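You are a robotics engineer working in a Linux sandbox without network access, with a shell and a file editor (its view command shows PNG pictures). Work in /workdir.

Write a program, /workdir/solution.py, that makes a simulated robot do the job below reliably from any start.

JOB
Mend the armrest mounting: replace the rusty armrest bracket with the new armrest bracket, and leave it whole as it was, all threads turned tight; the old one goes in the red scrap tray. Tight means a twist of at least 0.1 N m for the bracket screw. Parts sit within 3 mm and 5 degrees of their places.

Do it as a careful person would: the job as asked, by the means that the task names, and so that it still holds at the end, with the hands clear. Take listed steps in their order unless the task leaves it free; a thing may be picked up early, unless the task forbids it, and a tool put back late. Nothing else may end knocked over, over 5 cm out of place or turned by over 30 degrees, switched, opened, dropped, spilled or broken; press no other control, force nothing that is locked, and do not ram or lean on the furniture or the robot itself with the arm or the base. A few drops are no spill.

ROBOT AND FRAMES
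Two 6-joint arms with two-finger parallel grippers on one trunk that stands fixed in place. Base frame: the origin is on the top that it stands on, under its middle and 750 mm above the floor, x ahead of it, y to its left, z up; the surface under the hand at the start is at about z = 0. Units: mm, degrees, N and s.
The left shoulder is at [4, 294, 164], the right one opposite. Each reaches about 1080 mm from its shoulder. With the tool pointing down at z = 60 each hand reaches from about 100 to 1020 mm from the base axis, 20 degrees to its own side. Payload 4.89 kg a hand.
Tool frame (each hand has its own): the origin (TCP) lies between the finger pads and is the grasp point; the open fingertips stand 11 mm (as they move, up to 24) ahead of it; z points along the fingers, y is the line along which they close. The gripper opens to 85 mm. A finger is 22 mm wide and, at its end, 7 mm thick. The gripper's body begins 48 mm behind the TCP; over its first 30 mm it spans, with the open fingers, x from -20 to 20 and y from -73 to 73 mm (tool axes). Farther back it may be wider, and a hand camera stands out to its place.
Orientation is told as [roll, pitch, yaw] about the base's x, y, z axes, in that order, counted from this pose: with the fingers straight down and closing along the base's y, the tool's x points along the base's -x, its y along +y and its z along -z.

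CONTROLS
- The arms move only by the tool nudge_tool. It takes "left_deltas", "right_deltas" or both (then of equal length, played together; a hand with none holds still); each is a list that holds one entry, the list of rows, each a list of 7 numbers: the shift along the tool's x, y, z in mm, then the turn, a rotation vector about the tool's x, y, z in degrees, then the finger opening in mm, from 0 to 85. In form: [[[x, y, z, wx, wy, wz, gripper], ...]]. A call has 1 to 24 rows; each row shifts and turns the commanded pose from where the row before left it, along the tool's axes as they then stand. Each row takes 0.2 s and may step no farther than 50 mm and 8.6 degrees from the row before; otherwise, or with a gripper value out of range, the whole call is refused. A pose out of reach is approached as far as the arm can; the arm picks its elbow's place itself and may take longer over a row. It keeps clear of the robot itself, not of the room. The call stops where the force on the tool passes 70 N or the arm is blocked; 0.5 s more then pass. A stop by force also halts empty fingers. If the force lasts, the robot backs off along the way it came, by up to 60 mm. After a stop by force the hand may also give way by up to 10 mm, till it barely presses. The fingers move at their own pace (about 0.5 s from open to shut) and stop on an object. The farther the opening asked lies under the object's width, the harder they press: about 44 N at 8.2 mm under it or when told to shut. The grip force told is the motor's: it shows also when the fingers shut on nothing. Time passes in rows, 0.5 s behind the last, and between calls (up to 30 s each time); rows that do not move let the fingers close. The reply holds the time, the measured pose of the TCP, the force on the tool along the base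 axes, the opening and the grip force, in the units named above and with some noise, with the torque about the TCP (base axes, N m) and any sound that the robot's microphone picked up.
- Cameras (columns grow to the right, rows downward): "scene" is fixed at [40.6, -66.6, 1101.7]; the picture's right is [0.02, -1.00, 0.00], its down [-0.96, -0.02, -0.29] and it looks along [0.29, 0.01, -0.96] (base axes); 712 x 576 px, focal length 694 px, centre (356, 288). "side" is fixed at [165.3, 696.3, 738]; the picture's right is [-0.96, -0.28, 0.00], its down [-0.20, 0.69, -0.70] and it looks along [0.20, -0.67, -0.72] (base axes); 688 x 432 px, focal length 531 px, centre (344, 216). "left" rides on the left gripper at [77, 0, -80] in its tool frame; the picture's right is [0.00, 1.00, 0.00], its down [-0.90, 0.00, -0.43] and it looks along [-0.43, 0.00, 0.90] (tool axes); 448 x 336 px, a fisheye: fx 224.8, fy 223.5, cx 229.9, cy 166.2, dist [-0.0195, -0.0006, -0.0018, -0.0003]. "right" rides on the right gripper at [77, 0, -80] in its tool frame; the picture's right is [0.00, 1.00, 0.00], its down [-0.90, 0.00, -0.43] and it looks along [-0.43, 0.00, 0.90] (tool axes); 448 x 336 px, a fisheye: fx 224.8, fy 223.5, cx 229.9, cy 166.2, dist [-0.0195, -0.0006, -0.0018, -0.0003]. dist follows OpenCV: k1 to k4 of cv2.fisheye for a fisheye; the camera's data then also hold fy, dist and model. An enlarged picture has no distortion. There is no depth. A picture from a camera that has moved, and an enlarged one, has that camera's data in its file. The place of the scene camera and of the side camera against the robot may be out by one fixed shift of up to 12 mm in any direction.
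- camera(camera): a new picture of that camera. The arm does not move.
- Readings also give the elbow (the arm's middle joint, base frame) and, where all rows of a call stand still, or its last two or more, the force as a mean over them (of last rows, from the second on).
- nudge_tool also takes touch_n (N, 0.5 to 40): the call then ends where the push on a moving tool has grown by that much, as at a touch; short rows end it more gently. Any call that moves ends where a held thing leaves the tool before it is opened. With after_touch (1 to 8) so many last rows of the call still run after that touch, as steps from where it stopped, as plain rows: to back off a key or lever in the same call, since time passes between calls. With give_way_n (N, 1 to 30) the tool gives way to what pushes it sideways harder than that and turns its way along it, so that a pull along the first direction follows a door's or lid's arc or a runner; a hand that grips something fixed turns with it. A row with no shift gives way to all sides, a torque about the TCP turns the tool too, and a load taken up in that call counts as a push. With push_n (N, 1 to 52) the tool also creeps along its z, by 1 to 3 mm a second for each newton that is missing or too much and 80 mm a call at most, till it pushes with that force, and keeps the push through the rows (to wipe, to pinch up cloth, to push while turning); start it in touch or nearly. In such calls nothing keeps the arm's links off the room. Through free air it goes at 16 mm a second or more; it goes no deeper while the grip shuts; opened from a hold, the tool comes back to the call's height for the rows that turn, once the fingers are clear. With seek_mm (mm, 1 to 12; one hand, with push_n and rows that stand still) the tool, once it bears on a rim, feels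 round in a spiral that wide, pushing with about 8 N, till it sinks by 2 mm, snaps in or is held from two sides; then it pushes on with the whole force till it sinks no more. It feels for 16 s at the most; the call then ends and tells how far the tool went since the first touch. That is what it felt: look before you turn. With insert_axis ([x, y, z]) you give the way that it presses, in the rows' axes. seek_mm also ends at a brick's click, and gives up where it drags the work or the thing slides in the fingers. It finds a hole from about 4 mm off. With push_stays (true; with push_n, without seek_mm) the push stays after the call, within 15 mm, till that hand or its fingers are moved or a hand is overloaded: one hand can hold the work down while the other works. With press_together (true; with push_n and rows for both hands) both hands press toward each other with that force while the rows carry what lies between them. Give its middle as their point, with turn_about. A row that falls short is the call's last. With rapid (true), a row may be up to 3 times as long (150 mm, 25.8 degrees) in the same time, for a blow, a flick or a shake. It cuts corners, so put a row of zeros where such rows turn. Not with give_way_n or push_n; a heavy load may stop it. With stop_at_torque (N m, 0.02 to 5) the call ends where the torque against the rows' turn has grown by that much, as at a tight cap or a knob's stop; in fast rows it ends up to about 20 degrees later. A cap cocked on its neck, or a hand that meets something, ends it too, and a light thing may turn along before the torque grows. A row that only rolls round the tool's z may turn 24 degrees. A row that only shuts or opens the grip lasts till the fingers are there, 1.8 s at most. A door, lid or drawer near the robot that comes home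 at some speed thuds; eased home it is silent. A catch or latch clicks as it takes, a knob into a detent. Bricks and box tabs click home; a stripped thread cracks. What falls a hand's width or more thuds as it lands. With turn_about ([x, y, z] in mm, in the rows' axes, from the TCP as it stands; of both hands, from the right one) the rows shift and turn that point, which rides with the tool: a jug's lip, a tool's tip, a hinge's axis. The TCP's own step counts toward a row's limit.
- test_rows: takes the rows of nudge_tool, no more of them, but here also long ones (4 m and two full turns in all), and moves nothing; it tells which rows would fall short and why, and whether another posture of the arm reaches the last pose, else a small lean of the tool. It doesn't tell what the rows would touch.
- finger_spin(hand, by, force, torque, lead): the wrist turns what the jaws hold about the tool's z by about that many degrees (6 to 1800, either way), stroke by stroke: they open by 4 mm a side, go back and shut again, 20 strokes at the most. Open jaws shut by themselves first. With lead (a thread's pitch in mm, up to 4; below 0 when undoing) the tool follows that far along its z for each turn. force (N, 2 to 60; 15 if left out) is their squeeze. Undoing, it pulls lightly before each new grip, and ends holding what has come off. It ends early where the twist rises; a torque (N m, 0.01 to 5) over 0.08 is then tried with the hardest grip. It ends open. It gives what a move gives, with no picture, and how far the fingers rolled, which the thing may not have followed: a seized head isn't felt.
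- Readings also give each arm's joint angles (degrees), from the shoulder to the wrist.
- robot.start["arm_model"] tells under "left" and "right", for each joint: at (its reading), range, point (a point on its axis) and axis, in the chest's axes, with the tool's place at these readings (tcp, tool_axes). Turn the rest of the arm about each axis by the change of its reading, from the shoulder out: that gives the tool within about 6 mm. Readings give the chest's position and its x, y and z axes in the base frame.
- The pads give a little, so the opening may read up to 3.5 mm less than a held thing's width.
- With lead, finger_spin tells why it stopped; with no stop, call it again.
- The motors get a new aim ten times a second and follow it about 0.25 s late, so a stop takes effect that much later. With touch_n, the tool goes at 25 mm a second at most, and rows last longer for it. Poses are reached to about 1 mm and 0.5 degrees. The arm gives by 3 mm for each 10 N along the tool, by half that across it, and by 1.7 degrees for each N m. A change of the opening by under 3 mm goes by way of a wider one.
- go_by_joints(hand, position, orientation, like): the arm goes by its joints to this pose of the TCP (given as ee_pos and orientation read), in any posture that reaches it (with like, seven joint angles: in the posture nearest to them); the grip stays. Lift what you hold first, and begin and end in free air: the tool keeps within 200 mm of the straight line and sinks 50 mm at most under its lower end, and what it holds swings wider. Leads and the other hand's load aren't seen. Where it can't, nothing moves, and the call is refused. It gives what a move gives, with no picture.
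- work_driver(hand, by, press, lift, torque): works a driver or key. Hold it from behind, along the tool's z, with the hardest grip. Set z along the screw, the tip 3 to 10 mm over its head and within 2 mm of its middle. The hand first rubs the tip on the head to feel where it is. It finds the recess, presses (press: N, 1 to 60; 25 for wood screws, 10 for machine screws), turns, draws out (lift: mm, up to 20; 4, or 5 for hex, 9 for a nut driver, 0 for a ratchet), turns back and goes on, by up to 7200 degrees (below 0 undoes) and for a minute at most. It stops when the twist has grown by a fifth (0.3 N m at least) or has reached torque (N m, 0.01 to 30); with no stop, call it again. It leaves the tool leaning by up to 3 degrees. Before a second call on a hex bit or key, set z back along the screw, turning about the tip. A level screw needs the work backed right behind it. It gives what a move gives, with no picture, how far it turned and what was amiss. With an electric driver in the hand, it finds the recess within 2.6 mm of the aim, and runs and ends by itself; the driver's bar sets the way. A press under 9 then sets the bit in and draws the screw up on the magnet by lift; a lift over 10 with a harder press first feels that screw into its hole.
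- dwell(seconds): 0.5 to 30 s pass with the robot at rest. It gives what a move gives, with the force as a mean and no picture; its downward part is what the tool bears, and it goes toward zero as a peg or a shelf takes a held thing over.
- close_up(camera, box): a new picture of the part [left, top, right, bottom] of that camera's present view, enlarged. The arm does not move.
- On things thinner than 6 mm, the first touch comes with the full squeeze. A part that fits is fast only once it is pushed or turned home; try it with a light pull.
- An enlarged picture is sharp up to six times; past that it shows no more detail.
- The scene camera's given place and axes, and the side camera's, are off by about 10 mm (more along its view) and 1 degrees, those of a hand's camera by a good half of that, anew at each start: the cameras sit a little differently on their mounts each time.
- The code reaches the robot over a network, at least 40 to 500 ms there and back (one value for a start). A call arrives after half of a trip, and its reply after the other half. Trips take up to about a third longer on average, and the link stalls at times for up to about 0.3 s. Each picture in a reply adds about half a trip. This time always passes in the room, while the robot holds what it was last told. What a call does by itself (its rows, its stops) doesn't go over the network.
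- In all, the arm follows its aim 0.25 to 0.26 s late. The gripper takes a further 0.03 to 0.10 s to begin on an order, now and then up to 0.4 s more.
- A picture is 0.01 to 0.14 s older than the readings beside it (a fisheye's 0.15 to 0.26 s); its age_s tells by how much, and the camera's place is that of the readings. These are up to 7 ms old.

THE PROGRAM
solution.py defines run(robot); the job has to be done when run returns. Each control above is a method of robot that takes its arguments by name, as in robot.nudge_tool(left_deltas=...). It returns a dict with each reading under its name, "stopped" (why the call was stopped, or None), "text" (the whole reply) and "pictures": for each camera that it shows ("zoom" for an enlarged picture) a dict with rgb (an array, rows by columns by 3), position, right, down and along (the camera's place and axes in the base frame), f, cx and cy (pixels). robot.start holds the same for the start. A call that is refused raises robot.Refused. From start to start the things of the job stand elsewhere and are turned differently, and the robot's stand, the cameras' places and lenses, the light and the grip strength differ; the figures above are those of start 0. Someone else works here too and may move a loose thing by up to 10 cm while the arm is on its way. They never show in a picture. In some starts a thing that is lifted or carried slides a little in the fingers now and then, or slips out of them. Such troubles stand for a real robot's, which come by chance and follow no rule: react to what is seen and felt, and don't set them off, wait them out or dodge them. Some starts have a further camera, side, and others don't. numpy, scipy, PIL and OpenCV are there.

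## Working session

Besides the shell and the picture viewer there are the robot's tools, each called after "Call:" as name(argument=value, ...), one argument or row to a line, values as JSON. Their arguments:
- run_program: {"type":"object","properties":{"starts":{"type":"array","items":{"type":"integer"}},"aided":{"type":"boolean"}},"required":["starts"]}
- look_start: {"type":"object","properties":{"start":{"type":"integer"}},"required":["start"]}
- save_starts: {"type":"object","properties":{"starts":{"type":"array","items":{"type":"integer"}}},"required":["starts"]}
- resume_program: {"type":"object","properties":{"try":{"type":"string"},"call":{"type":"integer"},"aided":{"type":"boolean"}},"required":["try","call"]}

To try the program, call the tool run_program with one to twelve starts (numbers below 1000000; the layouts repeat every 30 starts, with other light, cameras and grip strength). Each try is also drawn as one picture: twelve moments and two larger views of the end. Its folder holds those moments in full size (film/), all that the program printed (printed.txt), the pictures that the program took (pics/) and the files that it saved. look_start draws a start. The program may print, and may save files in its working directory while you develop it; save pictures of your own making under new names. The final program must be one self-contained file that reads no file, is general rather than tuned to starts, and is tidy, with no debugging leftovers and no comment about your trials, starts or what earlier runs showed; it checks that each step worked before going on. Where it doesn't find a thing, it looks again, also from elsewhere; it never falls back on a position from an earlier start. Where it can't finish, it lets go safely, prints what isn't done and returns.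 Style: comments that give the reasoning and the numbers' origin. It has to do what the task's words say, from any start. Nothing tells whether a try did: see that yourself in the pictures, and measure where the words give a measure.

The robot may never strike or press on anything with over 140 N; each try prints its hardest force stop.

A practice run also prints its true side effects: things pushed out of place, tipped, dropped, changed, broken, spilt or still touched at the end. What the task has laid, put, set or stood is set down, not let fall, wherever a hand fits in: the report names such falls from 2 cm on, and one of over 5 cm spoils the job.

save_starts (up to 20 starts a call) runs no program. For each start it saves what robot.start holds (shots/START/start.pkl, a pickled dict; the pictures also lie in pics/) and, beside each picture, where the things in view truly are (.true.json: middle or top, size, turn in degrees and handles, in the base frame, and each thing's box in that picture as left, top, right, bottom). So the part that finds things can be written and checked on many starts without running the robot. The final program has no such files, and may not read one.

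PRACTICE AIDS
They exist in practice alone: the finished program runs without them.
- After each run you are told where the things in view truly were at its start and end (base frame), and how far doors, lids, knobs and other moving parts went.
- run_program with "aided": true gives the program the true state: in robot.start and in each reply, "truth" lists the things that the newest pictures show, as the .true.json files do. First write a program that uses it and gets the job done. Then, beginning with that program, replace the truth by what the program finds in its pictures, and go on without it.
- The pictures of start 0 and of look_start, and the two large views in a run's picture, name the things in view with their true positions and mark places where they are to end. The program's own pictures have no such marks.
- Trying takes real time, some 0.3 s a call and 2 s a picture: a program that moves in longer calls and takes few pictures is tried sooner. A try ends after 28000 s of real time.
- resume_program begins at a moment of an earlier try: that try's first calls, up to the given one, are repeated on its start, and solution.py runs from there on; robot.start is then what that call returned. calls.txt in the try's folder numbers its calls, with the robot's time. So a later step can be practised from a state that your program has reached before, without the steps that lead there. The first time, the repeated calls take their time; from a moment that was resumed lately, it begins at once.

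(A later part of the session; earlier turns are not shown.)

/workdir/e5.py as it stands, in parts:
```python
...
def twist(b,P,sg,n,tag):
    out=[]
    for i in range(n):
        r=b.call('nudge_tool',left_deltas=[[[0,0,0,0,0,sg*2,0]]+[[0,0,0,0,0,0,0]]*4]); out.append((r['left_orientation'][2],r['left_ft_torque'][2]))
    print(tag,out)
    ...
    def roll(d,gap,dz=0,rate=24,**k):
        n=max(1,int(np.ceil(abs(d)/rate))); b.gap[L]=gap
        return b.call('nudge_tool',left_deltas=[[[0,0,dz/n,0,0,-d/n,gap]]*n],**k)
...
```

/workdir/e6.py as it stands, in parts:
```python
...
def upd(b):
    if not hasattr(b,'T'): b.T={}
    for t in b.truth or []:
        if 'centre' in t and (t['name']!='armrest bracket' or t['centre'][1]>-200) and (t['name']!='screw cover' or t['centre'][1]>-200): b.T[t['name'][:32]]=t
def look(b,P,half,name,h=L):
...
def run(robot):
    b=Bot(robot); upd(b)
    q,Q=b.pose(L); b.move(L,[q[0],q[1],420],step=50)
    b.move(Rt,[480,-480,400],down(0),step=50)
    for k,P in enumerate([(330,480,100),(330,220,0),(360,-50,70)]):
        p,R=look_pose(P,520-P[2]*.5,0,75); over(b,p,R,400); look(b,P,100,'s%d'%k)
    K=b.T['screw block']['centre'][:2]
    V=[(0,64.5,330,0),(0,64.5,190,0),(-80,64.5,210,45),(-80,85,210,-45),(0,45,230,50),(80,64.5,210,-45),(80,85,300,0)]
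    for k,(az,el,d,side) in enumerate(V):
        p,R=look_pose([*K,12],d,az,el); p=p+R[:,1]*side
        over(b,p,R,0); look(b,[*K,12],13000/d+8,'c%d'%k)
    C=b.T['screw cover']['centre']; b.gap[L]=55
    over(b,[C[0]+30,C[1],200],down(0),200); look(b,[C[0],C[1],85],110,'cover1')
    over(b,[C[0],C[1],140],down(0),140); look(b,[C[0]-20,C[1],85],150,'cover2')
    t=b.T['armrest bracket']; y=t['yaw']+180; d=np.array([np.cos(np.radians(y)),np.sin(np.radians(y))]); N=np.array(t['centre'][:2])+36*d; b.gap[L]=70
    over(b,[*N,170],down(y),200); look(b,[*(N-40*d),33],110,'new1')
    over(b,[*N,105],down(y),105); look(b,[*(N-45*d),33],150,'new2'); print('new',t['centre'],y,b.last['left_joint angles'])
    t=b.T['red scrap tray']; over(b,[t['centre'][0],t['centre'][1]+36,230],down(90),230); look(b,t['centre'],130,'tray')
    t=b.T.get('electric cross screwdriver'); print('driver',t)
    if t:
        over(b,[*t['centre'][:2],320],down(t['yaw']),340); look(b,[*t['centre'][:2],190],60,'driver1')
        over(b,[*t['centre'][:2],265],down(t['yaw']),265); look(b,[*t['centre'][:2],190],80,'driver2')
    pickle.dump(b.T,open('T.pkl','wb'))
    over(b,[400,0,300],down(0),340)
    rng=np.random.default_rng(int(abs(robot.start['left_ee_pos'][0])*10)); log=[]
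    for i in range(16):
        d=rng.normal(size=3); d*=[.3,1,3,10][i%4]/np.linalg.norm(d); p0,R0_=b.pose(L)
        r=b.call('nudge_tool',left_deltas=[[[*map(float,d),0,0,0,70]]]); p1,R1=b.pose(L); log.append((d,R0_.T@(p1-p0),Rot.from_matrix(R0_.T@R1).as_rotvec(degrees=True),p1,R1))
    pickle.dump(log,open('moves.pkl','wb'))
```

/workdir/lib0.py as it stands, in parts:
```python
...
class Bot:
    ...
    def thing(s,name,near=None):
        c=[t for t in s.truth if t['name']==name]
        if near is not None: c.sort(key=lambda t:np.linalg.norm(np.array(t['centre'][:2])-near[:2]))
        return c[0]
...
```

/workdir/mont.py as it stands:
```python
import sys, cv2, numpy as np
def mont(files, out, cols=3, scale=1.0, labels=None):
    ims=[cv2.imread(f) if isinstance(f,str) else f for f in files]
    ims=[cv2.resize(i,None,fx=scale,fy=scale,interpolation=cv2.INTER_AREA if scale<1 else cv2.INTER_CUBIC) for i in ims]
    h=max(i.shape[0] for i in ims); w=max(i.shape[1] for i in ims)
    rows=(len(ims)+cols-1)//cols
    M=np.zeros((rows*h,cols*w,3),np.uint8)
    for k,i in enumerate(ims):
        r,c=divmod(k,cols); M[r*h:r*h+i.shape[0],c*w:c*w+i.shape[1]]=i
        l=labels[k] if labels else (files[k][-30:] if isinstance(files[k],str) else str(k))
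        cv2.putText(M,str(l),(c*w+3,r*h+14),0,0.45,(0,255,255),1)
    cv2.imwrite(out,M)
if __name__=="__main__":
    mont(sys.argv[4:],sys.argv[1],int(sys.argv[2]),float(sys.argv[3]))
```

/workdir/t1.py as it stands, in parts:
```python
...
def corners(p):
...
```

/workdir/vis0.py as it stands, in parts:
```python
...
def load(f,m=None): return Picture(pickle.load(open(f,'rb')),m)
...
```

```bash
cd /workdir; python3 - <<'E'
import pickle,numpy as np,glob
for s in (3,5,9):
    L=pickle.load(open(f'runs/020_start{s}/moves.pkl','rb'))
    c=np.cumsum([m[4]@m[0] for m in L],0); p=np.array([m[3] for m in L]); e=p-c; e-=e.mean(0)
    print(s)
    for i in range(len(L)): print('  cmd',(L[i][4]@L[i][0]).round(1),'got',(L[i][4]@L[i][1]).round(1),'err',e[i].round(1)) if s==5 or i<0 else 0
D=[];G=[]
for f in glob.glob('runs/020_start*/moves.pkl'):
    L=pickle.load(open(f,'rb'))
    for i,m in enumerate(L):
        if i and i%4<2: D.append(np.linalg.norm(m[0])); G.append(m[4]@m[1])
G=np.array(G);D=np.array(D)
for d in (.3,1): print(d,np.sort(np.linalg.norm(G[abs(D-d)<.01],axis=1)).round(1))
E
```

```text
3
5
  cmd [ 0.3  0.1 -0. ] got [ 0.  -0.   0.1] err [-0.8  0.1  0.4]
  cmd [-0.4 -0.5 -0.8] got [ 0.5 -0.6 -1. ] err [0.1 0.  0.2]
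  cmd [-0.4  2.5 -1.5] got [-0.9  2.4 -1.3] err [-0.3 -0.1  0.4]
  cmd [-3.2  4.8  8.2] got [-2.6  5.4  7.4] err [ 0.2  0.4 -0.3]
  cmd [-0.1  0.3  0.1] got [ 0.  -0.1  0.2] err [ 0.3  0.1 -0.3]
  cmd [-0.   0.3 -1. ] got [0. 0. 0.] err [ 0.3 -0.2  0.7]
  cmd [2.9 0.7 0.1] got [ 2.6  0.7 -0.3] err [ 0.  -0.2  0.3]
  cmd [7.7 2.7 5.7] got [7.5 3.1 5.9] err [-0.2  0.2  0.5]
  cmd [-0.   0.1  0.3] got [ 0.1 -0.  -0. ] err [-0.1  0.   0.2]
  cmd [ 0.4  0.8 -0.4] got [ 0.3  0.8 -0.5] err [-0.2  0.   0.1]
  cmd [-2.9 -0.7  0.4] got [-2.8 -0.9 -0.6] err [-0.1 -0.2 -1. ]
  cmd [-9.6 -2.9  0.1] got [-9.3 -2.6  0.8] err [ 0.1  0.1 -0.3]
  cmd [ 0.3  0.  -0.1] got [ 0.2  0.1 -0.1] err [ 0.1  0.2 -0.3]
  cmd [ 1.   0.2 -0.2] got [ 0.9  0.2 -0.2] err [-0.   0.2 -0.3]
  cmd [-0.7  2.9  0. ] got [-0.5  2.8  0.3] err [ 0.1  0.1 -0. ]
  cmd [-6.3 -2.2  7.4] got [-6.  -2.7  7.1] err [ 0.5 -0.4 -0.4]
9
0.3 [0.1 0.1 0.1 0.1 0.1 0.2 0.2 0.2 0.2 0.2 0.2 0.2 0.2 0.2 0.2 0.2 0.2 0.2
 0.2 0.2 0.3 0.3 0.3 0.4 0.4 0.9 1.  1.  1.  1.  1.2 1.2 1.2 1.4 1.5 1.8]
1 [0.  0.  0.  0.  0.  0.  0.  0.1 0.1 0.1 0.1 0.6 0.8 0.8 0.9 0.9 0.9 0.9
 1.  1.  1.  1.  1.  1.1 1.1 1.1 1.2 1.2 1.2 1.2 1.3 1.3 1.3 1.3 1.3 1.4
 1.4 1.4 1.5 1.5 1.5 1.6 1.6 1.7 1.8 1.9 2.  2. ]
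```

```bash
cd /workdir; python3 mont.py v/a.png 4 0.85 runs/020_start5/{s0,s1,s2,c1,cover2,new2,driver1,driver2}.png
```

```text
(no output)
```

View /workdir/v/a.png

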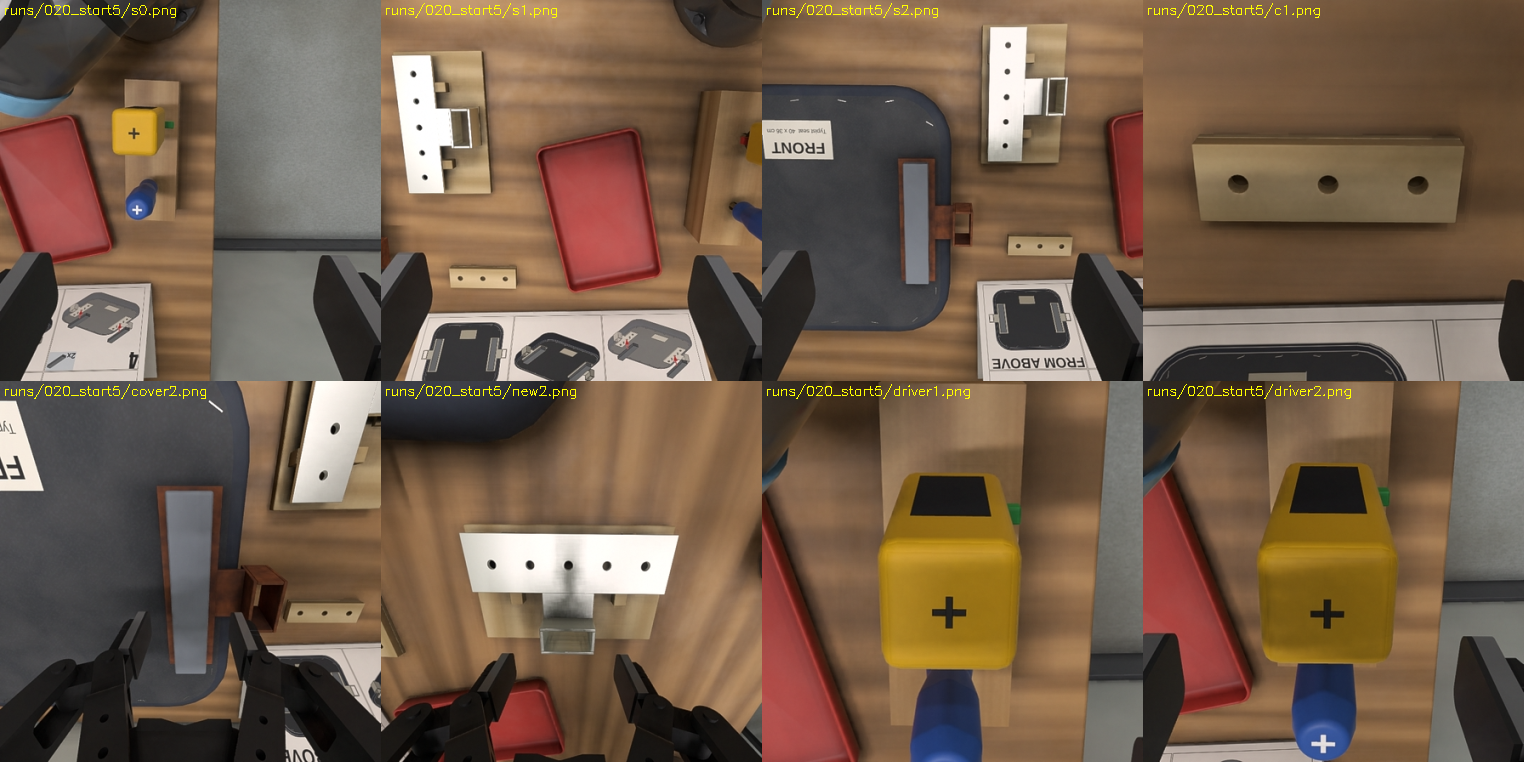

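```bash
mkdir -p /workdir/src; cd /workdir/src; cat > a_geo.py <<'E'
"""Replace the rusty armrest bracket of a seat by the new one.

Order of work: cover off, screws undone with the electric driver and stood in
their block, rusty bracket into the red tray, new bracket onto the pins, screws
in, driven home and tried for tightness, cover on.

The left hand does the work; the right one only pushes the driver's bar across.
Every place comes from the left hand's camera: a thing is found by its outline
and colours, then its edge model is fitted to the picture. The same fit tells
how a thing sits in the fingers, so a slide there is allowed for. Lengths are in
mm, angles in degrees, poses are 4 x 4 matrices in the base frame.
"""
import re

import cv2
import numpy as np
from scipy.optimize import least_squares
from scipy.spatial import ConvexHull
from scipy.spatial.transform import Rotation


class Trouble(Exception):
    """A step did not go as it should; it may be begun again with a new look."""


class Unfinished(Exception):
    """A step has failed too often, and the job cannot go on."""


# --------------------------------------------------------------------- poses

def shift(x=0.0, y=0.0, z=0.0):
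    pose = np.eye(4)
    pose[:3, 3] = x, y, z
    return pose


def turn(x=0.0, y=0.0, z=0.0):
    """The turn by a rotation vector."""
    pose = np.eye(4)
    pose[:3, :3] = Rotation.from_rotvec([x, y, z], degrees=True).as_matrix()
    return pose


def step(six):
    """A shift and a rotation vector, as in a row of nudge_tool, as a pose."""
    return shift(*six[:3]) @ turn(*six[3:])


def between(first, second):
    """The step that leads from one pose to another, in the axes of the first."""
    change = inv(first) @ second
    return np.r_[change[:3, 3], Rotation.from_matrix(change[:3, :3]).as_rotvec(degrees=True)]


def apply(pose, points):
    return np.asarray(points, float) @ pose[:3, :3].T + pose[:3, 3]


def unit(vectors):
    return vectors / (norm(vectors, axis=-1, keepdims=True) + 1e-12)


def wrap(angle):
    return (angle + 180.0) % 360.0 - 180.0


def heading(pose):
    """The turn about the vertical, read from the y axis (a hand's closing line)."""
    return np.degrees(np.arctan2(-pose[0, 1], pose[1, 1]))


def lean(pose):
    """The angle between a thing's z axis and the vertical."""
    return np.degrees(np.arccos(np.clip(pose[2, 2], -1, 1)))


def level(point, yaw=0.0):
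    return shift(*point) @ turn(z=yaw)


def raised(pose, by):
    return shift(z=by) @ pose


def at_height(pose, z):
    return raised(pose, z - pose[2, 3])


inv, norm = np.linalg.inv, np.linalg.norm
DOWN = turn(y=180)  # the tool's axes at the orientation [0, 0, 0]
E
cat > c_eye.py <<'E'


# -------------------------------------------------------------------- seeing

class Picture:
    """An enlarged (hence pinhole) picture of the hand's camera."""

    def __init__(self, data, tool, gap, mount):
        self.rgb = cv2.GaussianBlur(np.asarray(data['rgb'], np.float32), (0, 0), 0.7)
        self.focal = data['f']
        self.centre = np.array([data['cx'], data['cy']]) - 0.5  # from pixel corners to pixel middles
        axes = np.column_stack([data['right'], data['down'], data['along']])
        self.told = shift(*data['position'])
        self.told[:3, :3] = Rotation.from_matrix(axes).as_matrix()
        self.tool = tool
        self.screens = [(tool, solid) for solid in gripper_solids(gap)]
        self.remount(mount)

    def remount(self, mount):
        """Corrects the camera's told place by the step `mount`."""
        self.pose = self.told @ step(mount)
        self.eye = self.pose[:3, 3]
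        return self

    def behind(self, shape, pose):
        """Notes that this thing hides what lies behind it."""
        self.screens = self.screens + [(pose, solid) for solid in shape.solids]
        return self

    def pixels(self, points):
        local = (points - self.eye) @ self.pose[:3, :3]
        return local[..., :2] / np.maximum(local[..., 2:], 1.0) * self.focal + self.centre

    def colours(self, pixels):
        """The colours at a 2-D array of pixels; NaN outside the picture."""
        pixels = np.clip(pixels, -9, 9999).astype(np.float32)
        return cv2.remap(self.rgb, pixels[..., 0], pixels[..., 1], cv2.INTER_LINEAR,
                         borderValue=(np.nan,) * 3)

    def sees(self, points):
        """Which points are in the frame and not behind the gripper or a noted thing."""
        pixels = self.pixels(points)
        seen = np.all((pixels > 3) & (pixels < np.array(self.rgb.shape[1::-1]) - 4), axis=-1)
        for pose, solid in self.screens:
            seen &= ~solid.hides(apply(inv(pose), points), apply(inv(pose), self.eye))
        return seen

    def tint(self, points, colour):
        """How well the picture shows this colour at these points, 0 to 1; NaN if none is seen."""
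        points = points[self.sees(points)]
        if not len(points):
            return np.nan
        return float(np.mean(likeness(self.colours(self.pixels(points)[None]), colour)))


def likeness(rgb, colour):
    """1 inside a colour's ranges of red/green and blue/green, fading to 0 within 10 % outside."""
    ratios = np.log((rgb[..., ::2] + 4) / (rgb[..., 1:2] + 4))
    low, high = np.log(colour).T
    return np.clip(1 + np.minimum(ratios - low, high - ratios).min(axis=-1) / 0.1, 0, 1)


class Edges:
    """Where a picture shows the edges of a shape that stands at about `pose`.

    Each visible edge point looks across its edge, `reach` mm to either side, for
    the most marked change of colour; a near change is preferred to a far one.
    """

    def __init__(self, picture, shape, pose, reach):
        self.picture = picture
        index = shape.visible(apply(inv(pose), picture.eye))
        index = index[picture.sees(apply(pose, shape.points[index]))]
        self.points, self.weight = shape.points[index], shape.weights[index]
        world = apply(pose, self.points)
        pixels = picture.pixels(world)
        self.scale = norm(world - picture.eye, axis=1) / picture.focal  # mm a pixel
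        along = unit(picture.pixels(apply(pose, self.points + 0.1 * shape.tangents[index])) - pixels)
        self.across = along @ [[0, 1], [-1, 0]]
        self.found, self.clear = pixels, np.zeros(len(index))
        if not len(index):
            return
        span = max(2.5, reach / np.median(self.scale))
        offsets = np.arange(-np.ceil(2 * span) - 2, np.ceil(2 * span) + 3) / 2
        line = pixels[:, None] + offsets[:, None] * self.across[:, None]
        profile = sum(picture.colours(line + side * along[:, None]) for side in (-1.5, 0, 1.5)) / 3
        # Sensor noise grows with the root of the brightness, so the root evens it out.
        change = np.nan_to_num(norm(np.sqrt(profile[:, 2:]) - np.sqrt(profile[:, :-2]), axis=-1))
        before, here, after = change[:, :-2], change[:, 1:-1], change[:, 2:]
        offsets = offsets[2:-2]
        marked = here / (here + 0.35) * ((here >= before) & (here > after))
        best = np.arange(len(index)), np.argmax(marked * np.exp(-(offsets / span) ** 2), axis=1)
        bend = np.minimum(before[best] + after[best] - 2 * here[best], -1e-6)
        offset = offsets[best[1]] + np.clip((before[best] - after[best]) / bend / 4, -0.25, 0.25)
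        self.found = pixels + offset[:, None] * self.across
        self.clear = np.clip(marked[best] / 0.2 - 0.6, 0, 1)  # grain alone stays under 0.12

    def misses(self, pose):
        """By how many mm the model's edges miss those found."""
        pixels = self.picture.pixels(apply(pose, self.points))
        return np.sum((pixels - self.found) * self.across, axis=1) * self.scale

    def costs(self, pose, slack):
        """The misses, cut down so that a point that took a wrong edge hardly pulls."""
        misses = self.misses(pose) / slack
        return np.sign(misses) * np.sqrt(np.log1p(misses ** 2) * self.clear * self.weight)


def agreement(edge_sets, pose):
    """The share of a model's visible edges that the pictures bear out."""
    hits = sum(np.sum(e.weight * e.clear * (np.abs(e.misses(pose)) < np.maximum(0.4, e.scale)))
               for e in edge_sets)
    return hits / max(10.0, sum(e.weight.sum() for e in edge_sets))


def fit(shape, pictures, guess, doubt, reach=3.0):
    """The pose near `guess` at which the shape best matches the pictures, and how well (0 to 1).

    `doubt` says, in the shape's axes, how far each of the three shifts and three
    turns may be off; 0 holds it fixed.
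    """
    doubt = np.array(doubt, float)
    amounts = np.zeros(6)
    for look in (reach, reach, reach / 2, 1.0, 0.7):
        edge_sets = [Edges(p, shape, guess @ step(amounts * doubt), look) for p in pictures]

        def costs(trial):
            pose = guess @ step(trial * doubt)
            return np.concatenate([trial] + [e.costs(pose, look / 3) for e in edge_sets])

        amounts = least_squares(costs, amounts, max_nfev=12).x
    pose = guess @ step(amounts * doubt)
    return pose, agreement(edge_sets, pose)


def search(shape, picture, middle, radius, yaws):
    """Likely level poses of a shape within `radius` of `middle`, best first, with their scores.

    The picture is redrawn from straight above, once for each height at which the
    shape has edges or colours, and the shape is tried at every cell of that map.
    """
    cell = max(1.0, radius / 70, norm(picture.eye - middle) / 300)
    count = int(radius / cell)
    border = int(shape.radius / cell) + 2
    ticks = np.arange(-count - border, count + border + 1) * cell
    grid = np.stack(np.meshgrid(ticks, ticks, 0.0, indexing='ij'), axis=-1)[:, :, 0] + middle
    views, maps = {}, {}

    def evidence(height, kind):
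        """A map of a colour (a pair of ranges), or of edges that run one way (an angle)."""
        if height not in views:
            world = grid + [0, 0, height]
            blur = max(0.1, 0.4 * cell * picture.focal / norm(picture.eye - middle))
            pixels = np.clip(picture.pixels(world), -9, 9999).astype(np.float32)
            view = cv2.remap(cv2.GaussianBlur(picture.rgb, (0, 0), blur), pixels[..., 0], pixels[..., 1],
                             cv2.INTER_LINEAR, borderValue=(np.nan,) * 3)
            views[height] = view, np.gradient(np.sqrt(view), axis=(0, 1))
        if (height, kind) not in maps:
            view, (dx, dy) = views[height]
            if isinstance(kind, tuple):
                found = likeness(view, kind)
            else:
                c, s = np.cos(np.radians(kind)), np.sin(np.radians(kind))
                found = np.maximum(norm(c * dy - s * dx, axis=-1) - norm(c * dx + s * dy, axis=-1), 0)
                found = cv2.GaussianBlur(found / (found + 0.2), (0, 0), 0.7)
            maps[height, kind] = np.nan_to_num(found).astype(np.float32)
        return maps[height, kind]

    def mean(points, kinds):
        total = np.zeros((2 * count + 1,) * 2, np.float32)
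        for (x, y, z), kind in zip(points, kinds):
            i, j = border + round(x / cell), border + round(y / cell)
            total += evidence(round(z), kind)[i:i + len(total), j:j + len(total)]
        return total / len(points)

    scores = []
    for yaw in yaws:
        spin = turn(z=yaw)
        score = mean(apply(spin, shape.plan), np.round((shape.plan_angles + yaw) / 15) % 12 * 15)
        for points, colour in shape.patches:
            score *= 0.1 + 0.9 * mean(apply(spin, points), [colour] * len(points))
        scores.append(score)
    best, which = np.max(scores, axis=0), np.argmax(scores, axis=0)
    results = []
    for _ in range(3):
        i, j = np.unravel_index(np.argmax(best), best.shape)
        results.append((level(grid[i + border, j + border], yaws[which[i, j]]), float(best[i, j])))
        cv2.circle(best, (int(j), int(i)), int(12 / cell), 0, -1)
    return results


def calibrate(shape, pictures, poses):
    """The step that corrects the camera's told place, and the share of edges that bear it out.

    `poses` are where each picture alone puts the same unmoved thing. They differ
    only because the camera sits otherwise than told, and the right step makes
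    them one.
    """
    doubt = np.array([8, 8, 8, 1, 1, 1, 20, 20, 20, 0.3, 0.3, 5.0])
    amounts, first = np.zeros(12), poses[0]
    edge_sets = [Edges(p, shape, pose, 1.0) for p, pose in zip(pictures, poses)]
    for slack in (10, 1, 0.3, 0.2, 0.2):

        def costs(trial):
            for picture in pictures:
                picture.remount((trial * doubt)[:6])
            pose = first @ step((trial * doubt)[6:])
            return np.concatenate([trial * min(1, 0.3 / slack)] + [e.costs(pose, slack) for e in edge_sets])

        amounts = least_squares(costs, amounts, max_nfev=30).x
        mount, pose = (amounts * doubt)[:6], first @ step((amounts * doubt)[6:])
        edge_sets = [Edges(p.remount(mount), shape, pose, min(3.0, 0.6 + slack)) for p in pictures]
    return mount, pose, min(agreement([edges], pose) for edges in edge_sets)
E
cat > b_shapes.py <<'E'


# -------------------------------------------------------------------- shapes

class Solid:
    """A convex body, given by its corners."""

    def __init__(self, corners):
        self.hull = ConvexHull(corners)
        self.planes = np.unique(self.hull.equations.round(6), axis=0)

    def hides(self, points, eye):
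        """For which points the line of sight to the eye passes through this body."""
        sight = eye - points
        height = (points + 0.3 * unit(sight)) @ self.planes[:, :3].T + self.planes[:, 3]
        rate = sight @ self.planes[:, :3].T + 1e-9
        enters = np.where(rate < 0, -height / rate, 0).max(axis=-1)
        leaves = np.where(rate > 0, -height / rate, 1).min(axis=-1)
        return np.maximum(enters, 0) < np.minimum(leaves, 1)

    def edges(self):
        """The two ends of each edge and the normals of the two faces that meet in it."""
        hull = self.hull
        for face, neighbours in enumerate(hull.neighbors):
            for corner, other in enumerate(neighbours):
                normals = hull.equations[[face, other], :3]
                if other > face and normals[0] @ normals[1] < 0.9999:
                    yield (*hull.points[np.delete(hull.simplices[face], corner)], *normals)


class Shape:
    """What a camera can see of a thing.

    solids: its convex parts. marks: closed lines on its faces (holes, print), each
    with the face's normal. plan: level closed lines by which it is searched for.
    patches: points, and the colour that they show from above.
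    """

    def __init__(self, solids, marks=(), plan=(), patches=(), spacing=3.0):
        self.solids, self.patches = solids, patches
        lines = [(*edge, owner) for owner, solid in enumerate(solids) for edge in solid.edges()]
        lines += [(a, b, normal, normal, -1) for loop, normal in marks for a, b in sides(loop)]
        samples = [(point, unit(b - a), front, back, owner, length / spacing)
                   for a, b, front, back, owner in lines for point, length in spread(a, b, spacing)]
        self.points, self.tangents, self.front, self.back, self.owner, lengths = map(np.array, zip(*samples))
        # Two faces that meet at under 50 degrees show no line, except as an outline.
        self.sharp = (np.sum(self.front * self.back, axis=1) < 0.64) | (self.owner < 0)
        # Marks are flat, so neither shade nor a side face shifts them: they count more.
        self.weights = lengths * np.where(self.owner < 0, 3.0, 1.0)
        self.radius = norm(self.points[:, :2], axis=1).max()
        dots = [(point, np.degrees(np.arctan2(*(b - a)[1::-1])))
                for loop in plan for a, b in sides(loop) for point, _ in spread(a, b, 3 * spacing)]
        self.plan, self.plan_angles = np.array([d[0] for d in dots]), np.array([d[1] for d in dots])

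    def visible(self, eye):
        """The indices of the edge points that an eye (in the shape's frame) sees as edges."""
        sight = unit(eye - self.points)
        front, back = np.sum(sight * self.front, axis=1), np.sum(sight * self.back, axis=1)
        index = np.flatnonzero((front * back < 0) | (self.sharp & (np.minimum(front, back) > 0.15)))
        for owner, solid in enumerate(self.solids):
            index = index[(self.owner[index] == owner) | ~solid.hides(self.points[index], eye)]
        return index


def sides(loop):
    return zip(loop, np.roll(loop, -1, axis=0))


def spread(a, b, spacing):
    """Points along a line, each with the length that it stands for."""
    count = max(1, round(norm(b - a) / spacing))
    return [(a + (b - a) * (k + 0.5) / count, norm(b - a) / count) for k in range(count)]


def circle(radius, x=0.0, y=0.0, z=0.0, corners=24):
    angles = np.arange(corners) * 2 * np.pi / corners
    return np.column_stack([radius * np.cos(angles), radius * np.sin(angles), 0 * angles]) + [x, y, z]


def oblong(half_x, half_y, y=0.0, z=0.0, rounding=0.0):
    quarters = circle(rounding, corners=12)
    loop = []
    for k, (sx, sy) in enumerate(((1, 1), (-1, 1), (-1, -1), (1, -1))):
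        arc = quarters[np.arange(3 * k, 3 * k + 4) % 12] if rounding else quarters[:1]
        loop.append(arc + [sx * (half_x - rounding), y + sy * (half_y - rounding), z])
    return np.vstack(loop)


def box(xs, ys, zs):
    return Solid([(x, y, z) for x in xs for y in ys for z in zs])


def turned(profile, x=0.0):
    """A round body from (radius, z) pairs."""
    return Solid(np.vstack([circle(radius, x, 0, z) for radius, z in profile]))


def dots(xs, ys, z):
    return np.array([(x, y, z) for x in xs for y in ys], float)


def fingertip(gap):
    """How far the fingertips stand ahead of the TCP; they swing on links 57 mm long."""
    return 24.3 - 57 + np.sqrt(57 ** 2 - (gap / 2 - 5.5) ** 2)


def gripper_solids(gap):
    """The parts of the gripper that can get in its own camera's way, in the tool frame."""
    tip, inner = fingertip(gap), gap / 2
    solids = [box((-38, 38), (-45, 45), (-120, -55))]
    for side in (-1, 1):
        solids.append(box((-11.5, 11.5), (side * (inner + 0.6), side * (inner + 15)), (tip - 40, tip + 0.5)))
        knuckle = dots((-20, 20), (side * (inner + 8), side * (inner + 34)), tip - 34)
        solids.append(Solid(np.vstack([knuckle, dots((-21, 21), (side * 4, side * 70), -70)])))
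    return solids


# Colours, as ranges of red/green and of blue/green that hold under any light.
GREY = ((0.85, 1.12), (0.88, 1.3))
WOOD = ((1.08, 1.45), (0.55, 0.85))
RUST = ((1.3, 2.6), (0.6, 1.1))
RED = ((1.9, 20.0), (0.7, 1.5))
GREEN = ((0.02, 0.6), (0.2, 0.9))
YELLOW = ((1.1, 1.7), (0.01, 0.4))
BRASS = ((0.98, 1.3), (0.3, 0.68))

# The parts' sizes, measured in calibrated close pictures. A bracket's frame lies
# in its middle hole on top of the plate, x along the holes, y toward the socket.
# The "mount" is the frame of a bracket that sits on the seat.
UP = np.array([0.0, 0.0, 1.0])
SCREW_HOLES, PINS, BLOCK_HOLES = (-66.0, 0.0, 66.0), (-33.0, 33.0), (-34.0, 0.0, 34.0)
PLATE, PIN_TOP, COVER_HEIGHT, BLOCK_HEIGHT = 5.0, 11.0, 17.0, 12.0
SCREW_LENGTH, HEAD_HEIGHT, THREAD = 15.0, 4.0, 6.0  # THREAD: how far a screw turns in
SOCKET_Y, SOCKET_TOP, SOCKET_BOTTOM = 61.0, 25.0, -17.0
DRIVER_LENGTH, BAR_DEPTH = 220.0, 118.0  # from the top of its body
# Heights over the table.
MOUNT_Z, REST_Z, TRAY_Z, TRAY_FLOOR, DRIVER_Z, STAND_Z = 75.0, 33.0, 25.0, 4.0, 226.0, 70.0

BRACKET_SOLIDS = [box((-88, 88), (-24, 24), (-PLATE, 0)), box((-24, 24), (24, 48), (-PLATE, 0)),
                  box((-24, 24), (48, 74), (SOCKET_BOTTOM, SOCKET_TOP))]
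SOCKET_MOUTH = oblong(21, 10, SOCKET_Y, SOCKET_TOP)
COVER_SOLID = box((-84, 84), (-16, 16), (0, COVER_HEIGHT))
PIN_SOLIDS = [turned([(3, -PLATE), (3, PIN_TOP - 1.5), (1.8, PIN_TOP)], x) for x in PINS]


def bracket(colour, holes, extra=()):
    return Shape(BRACKET_SOLIDS + list(extra),
                 marks=[(circle(3.9, x), UP) for x in holes],
                 plan=[oblong(88, 24), oblong(23, 12, SOCKET_Y, SOCKET_TOP)],
                 patches=[(dots(range(-70, 71, 20), (-19, 19), 0), colour),
                          (dots((-15, 0, 15), (30, 38), 0), colour)])


NEW = bracket(GREY, SCREW_HOLES + PINS)
RUSTY = bracket(RUST, SCREW_HOLES + PINS)
COVER = Shape([COVER_SOLID], plan=[oblong(84, 16, z=COVER_HEIGHT)],
              patches=[(dots(range(-70, 71, 20), (-8, 8), COVER_HEIGHT), GREY)])
COVERED = Shape(BRACKET_SOLIDS + [COVER_SOLID],
                plan=[oblong(84, 16, z=COVER_HEIGHT), oblong(88, 24), oblong(23, 12, SOCKET_Y, SOCKET_TOP)],
                patches=COVER.patches + RUSTY.patches[1:])
BLOCK = Shape([box((-50, 50), (-16, 16), (-BLOCK_HEIGHT, 0))],
              marks=[(circle(3.9, x), UP) for x in BLOCK_HOLES],
              plan=[oblong(50, 16)] + [circle(3.9, x, corners=6) for x in BLOCK_HOLES],
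              patches=[(dots((-44, -17, 17, 44), (-9, 9), 0), WOOD)])
TRAY = Shape([Solid(np.vstack([oblong(110, 70, rounding=12), oblong(110, 70, z=-TRAY_Z, rounding=12)]))],
             plan=[oblong(110, 70, rounding=12)], spacing=6,
             patches=[(dots((-90, -45, 0, 45, 90), (-50, 0, 50), -12), RED)])
DRIVER = Shape([Solid(np.vstack([oblong(21 - k, 21 - k, z=z, rounding=5 - k)
                                 for k, z in ((2.5, 0), (0.7, -1.5), (0, -5), (0, -96), (0.7, -99.5), (2.5, -101))]))],
               plan=[oblong(20, 20, rounding=5)], patches=[(dots((-12, 12), (-12, 12), 0), YELLOW)])
E
cd /workdir; cat > dv.py <<'E'
"""offline helpers"""
import pickle,glob,numpy as np,cv2
from mont import mont
for f in sorted(glob.glob('/workdir/src/[a-c]_*.py')): exec(compile(open(f).read(),f,'exec'))
def tool_of(l,h='left'):
    T=shift(*l[h+'_ee_pos']); T[:3,:3]=Rotation.from_euler('xyz',l[h+'_orientation'],degrees=True).as_matrix(); return T@DOWN
def load(f,m=np.zeros(6)):
    d=pickle.load(open(f,'rb')); p=Picture(d,tool_of(d['last']),d['last']['left_finger_gap'],m); p.d=d; return p
def u8(o): return np.ascontiguousarray(np.clip(np.nan_to_num(o),0,255).astype('u1')[...,::-1])
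def draw(p,items,z=1.5,grip=False,gain=1.):
    im=cv2.resize(u8(np.asarray(p.d['rgb'],float)*gain),None,fx=z,fy=z,interpolation=cv2.INTER_CUBIC)
    for sh,T in items:
        e=Edges(p,sh,T,.7); px=p.pixels(apply(T,e.points)); ok=(np.abs(e.misses(T))<np.maximum(.4,e.scale))&(e.clear>.3)
        for q,o in zip(px,ok): cv2.circle(im,tuple(((q+.5)*z*16-8).astype(int).tolist()),12,(0,255,0) if o else (255,0,255),-1,cv2.LINE_AA,4)
    if grip:
        for T,s in p.screens[1:]:
            for a,b,_,_ in s.edges():
                u=p.pixels(apply(T,[a,b]))*z; cv2.line(im,tuple(u[0].astype(int).tolist()),tuple(u[1].astype(int).tolist()),(255,255,0),1)
    return im
def ortho(p,T,hx,hy,res):
    a,b=np.meshgrid(np.arange(-hx,hx+1e-6,res),np.arange(-hy,hy+1e-6,res)); return p.colours(p.pixels(apply(T,np.stack([a,-b,0*a],-1))))
def tpose(t):
    n=t['name']; c=np.array(t['centre'],float); y=t['yaw']
    if 'armrest bracket' in n: return level(c,y+90)@shift(0,-25,-4)
    if n=='screw cover': return level(c,y+90)@shift(z=-8.5)
    if n=='screw block': return level(c,y)@shift(z=6)
    if 'tray' in n: return level([c[0],c[1],25],y+90)
    if n.startswith('electric'): return level(c,y)@shift(z=67)
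np.set_printoptions(precision=2,suppress=True,linewidth=170)
E
cat > t4.py <<'E'
from dv import *
import time
M={}
for d in sorted(glob.glob('runs/020_start*'))+['runs/014_start0']:
    t=time.time(); P=[load(f'{d}/c{k}.pkl') for k in range(7)]
    K=tpose([x for x in P[0].d['truth'] if x['name']=='screw block'][0]); poses=[]; sc=[]
    for p in P:
        g,s=search(BLOCK,p,K[:3,3],20,np.arange(-96,-83,3))[0]; T,q=fit(BLOCK,[p],g,[3,3,8,0,0,3]); poses.append(T); sc.append((round(s,2),round(q,2)))
    m,T,q=calibrate(BLOCK,P,poses); M[d]=m
    print(d[-7:],m,'blk',between(K,T),'q %.2f'%q,np.min(sc,0),'%.1fs'%(time.time()-t))
pickle.dump(M,open('M20.pkl','wb'))
mont([draw(p,[(BLOCK,T)],1) for p in P],'v/a.png',4,.85)
E
python3 t4.py
```

```text
_start1 [ 1.   -5.05  1.26 -0.14 -0.3  -0.13] blk [-0.01  0.77 -0.07 -0.13  0.02 -0.07] q 0.83 [0.81 0.85] 0.5s
start10 [ 1.82 -3.57  4.93 -0.21  0.18  0.49] blk [-1.16 -0.15 -0.07 -0.09  0.02  0.06] q 0.86 [0.71 0.87] 0.5s
start11 [ 5.46  1.4   0.61 -0.21  0.41 -0.26] blk [-0.4  -0.64 -0.18 -0.04  0.09 -0.02] q 0.85 [0.82 0.87] 0.5s
start12 [ 0.03  4.51  3.72  0.34  0.63 -0.06] blk [ 0.74  0.39 -0.09 -0.    0.04  0.02] q 0.85 [0.83 0.84] 0.5s
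start14 [ 0.61 -2.87 -0.66  0.28  0.01 -0.47] blk [-0.19  0.11 -0.79 -0.29  0.13 -0.03] q 0.40 [0.82 0.82] 0.7s
start16 [-3.31  1.23  2.62  0.28  0.26 -0.53] blk [ 0.37 -0.54 -0.04 -0.15 -0.01  0.03] q 0.82 [0.81 0.93] 0.5s
_start3 [ 3.45 -0.95 -3.35 -0.27 -0.4   0.04] blk [ 0.76 -0.21 -0.27 -0.22 -0.01 -0.1 ] q 0.84 [0.78 0.83] 0.5s
_start4 [ 0.39  4.29  8.44 -0.23  0.11 -0.2 ] blk [ 0.75  0.6   0.49 -0.08 -0.    0.22] q 0.81 [0.67 0.83] 0.5s
_start5 [ 2.69  3.39 -3.4   0.26 -0.1  -0.43] blk [ 0.5  -0.33 -0.52 -0.09  0.13 -0.11] q 0.89 [0.74 0.9 ] 0.5s
_start6 [ 1.03  1.61 10.21 -0.53 -0.05 -0.02] blk [-0.08 -0.83 -0.14  0.05 -0.03  0.03] q 0.73 [0.64 0.82] 0.5s
_start7 [ -0.4   -2.25 -15.95  -0.36   0.08   0.16] blk [-0.38  0.34  0.17 -0.06  0.    0.23] q 0.79 [0.56 0.66] 0.5s
_start9 [ -0.18   2.37 -12.58   0.23   0.66  -0.66] blk [-0.51  0.4  -0.   -0.24  0.08  0.14] q 0.79 [0.61 0.86] 0.5s
_start0 [  5.77   2.9  -10.3   -0.26   0.09   0.4 ] blk [ 0.53  0.82  0.21 -0.1  -0.15  0.19] q 0.82 [0.61 0.53] 0.5s
```

```bash
cd /workdir; cat > t5.py <<'E'
from dv import *
M=pickle.load(open('M20.pkl','rb')); ims=[]
for d in sorted(glob.glob('runs/020_start*')):
    TT=pickle.load(open(d+'/T.pkl','rb')); m=M[d]; out=[]
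    for nm,sh,key,doubt in (('c0',BLOCK,'screw block',[3,3,0,0,0,3]),('c1',BLOCK,'screw block',[3,3,0,0,0,3]),('cover1',COVERED,'rusty armrest bracket',[3,3,0,0,0,3]),('cover2',COVERED,'rusty armrest bracket',[3,3,0,0,0,3]),('new1',NEW,'armrest bracket',[3,3,3,0,0,3]),('new2',NEW,'armrest bracket',[3,3,3,0,0,3])):
        p=load(f'{d}/{nm}.pkl',m); K=tpose(TT[key]); T,q=fit(sh,[p],K,doubt)
        out.append('%s %.2f'%((T[:3,3]-K[:3,3]).round(1),q))
    print(d[-7:],*out)
    if d.endswith('14'):
        P=[load(f'{d}/c{k}.pkl',m) for k in range(7)]; K=tpose(TT['screw block']); T,q=fit(BLOCK,P,K,[3,3,3,0,0,3]); print([round(agreement([Edges(p,BLOCK,T,.7)],T),2) for p in P])
    if d.endswith('t5'):
        for nm,sh,key in (('c1',BLOCK,'screw block'),('cover2',COVERED,'rusty armrest bracket'),('new2',NEW,'armrest bracket'),('tray',TRAY,'red scrap tray'),('driver2',DRIVER,'electric cross screwdriver'),('c4',BLOCK,'screw block')):
            p=load(f'{d}/{nm}.pkl',m); K=tpose(TT[key]); T,q=fit(sh,[p],K,[3,3,0,0,0,3]); ims.append(draw(p,[(sh,T)],1.2,grip=nm in('cover2','new2')))
mont(ims,'v/a.png',3,1)
E
python3 t5.py
```

```text
_start1 [0.7 0.1 0. ] 0.98 [0.8 0.1 0. ] 0.99 [ 0.8 -0.   0. ] 0.99 [0.8 0.1 0. ] 0.95 [ 0.8  0.3 -0.3] 0.96 [1.  0.4 0.2] 0.94
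start10 [-0.2  1.2  0. ] 0.98 [-0.2  1.2  0. ] 0.94 [0.3 1.2 0. ] 0.96 [-0.   1.4  0. ] 0.95 [ 0.4  1.3 -0.3] 0.95 [ 0.4  1.  -0.1] 0.90
start11 [-0.8  0.4  0. ] 1.00 [-0.9  0.3  0. ] 0.91 [-0.4  0.5  0. ] 0.98 [-0.6  0.4  0. ] 0.94 [-0.5  0.5  0.1] 0.87 [-0.3  0.3 -0.5] 0.76
start12 [ 0.3 -0.7  0. ] 1.00 [ 0.2 -0.7  0. ] 0.99 [ 0.5 -0.7  0. ] 0.98 [ 0.5 -0.7  0. ] 0.96 [-0.1 -1.1 -0.3] 0.95 [ 0.1 -1.2 -0.6] 0.88
start14 [-0.3  0.   0. ] 0.98 [-0.3  0.1  0. ] 0.93 [0.4 0.3 0. ] 0.93 [0.5 0.1 0. ] 0.93 [-0.   0.7 -0.9] 0.92 [-0.1  0.7 -0.9] 0.91
[np.float64(0.97), np.float64(0.91), np.float64(0.84), np.float64(0.39), np.float64(0.96), np.float64(0.9), np.float64(1.0)]
start16 [-0.6 -0.4  0. ] 0.98 [-0.7 -0.6  0. ] 0.93 [-0.6 -0.6  0. ] 0.99 [-0.6 -0.5  0. ] 0.94 [-0.7  0.1 -0.5] 0.95 [-0.7  0.1 -0.1] 0.94
_start3 [-0.4 -1.   0. ] 0.99 [-0.3 -0.7  0. ] 0.91 [ 0.1 -0.8  0. ] 0.98 [-0.  -0.6  0. ] 0.94 [-0.9 -0.3 -1. ] 0.89 [-0.9 -0.2 -0.7] 0.87
_start4 [ 0.8 -0.6  0. ] 1.00 [ 0.7 -0.7  0. ] 0.97 [ 0.4 -0.6  0. ] 0.98 [ 0.3 -0.7  0. ] 0.93 [ 1.1 -0.6  0.6] 0.88 [ 1.2 -0.4  0.5] 0.87
_start5 [-0.6 -0.5  0. ] 0.97 [-0.5 -0.5  0. ] 0.92 [-0.4 -0.6  0. ] 0.96 [-0.5 -0.5  0. ] 0.94 [-0.9 -0.5 -0.6] 0.96 [-1.  -0.5 -0.6] 0.89
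_start6 [-0.9  0.1  0. ] 1.00 [-0.9 -0.1  0. ] 0.92 [-0.5  0.1  0. ] 0.95 [-0.9  0.2  0. ] 0.90 [-1.   0.4 -0.1] 0.69 [-0.7  0.3 -0.3] 0.63
_start7 [0.4 0.4 0. ] 0.99 [0.4 0.4 0. ] 0.94 [0.5 0.2 0. ] 0.99 [0.5 0.3 0. ] 0.97 [ 0.4  0.5 -0.1] 0.95 [ 0.8  0.3 -0.1] 0.91
_start9 [0.4 0.5 0. ] 0.97 [0.5 0.4 0. ] 0.94 [0.4 0.5 0. ] 0.99 [0.2 0.7 0. ] 0.96 [ 1.   0.3 -0.4] 0.96 [ 0.7  0.3 -0.6] 0.97
```

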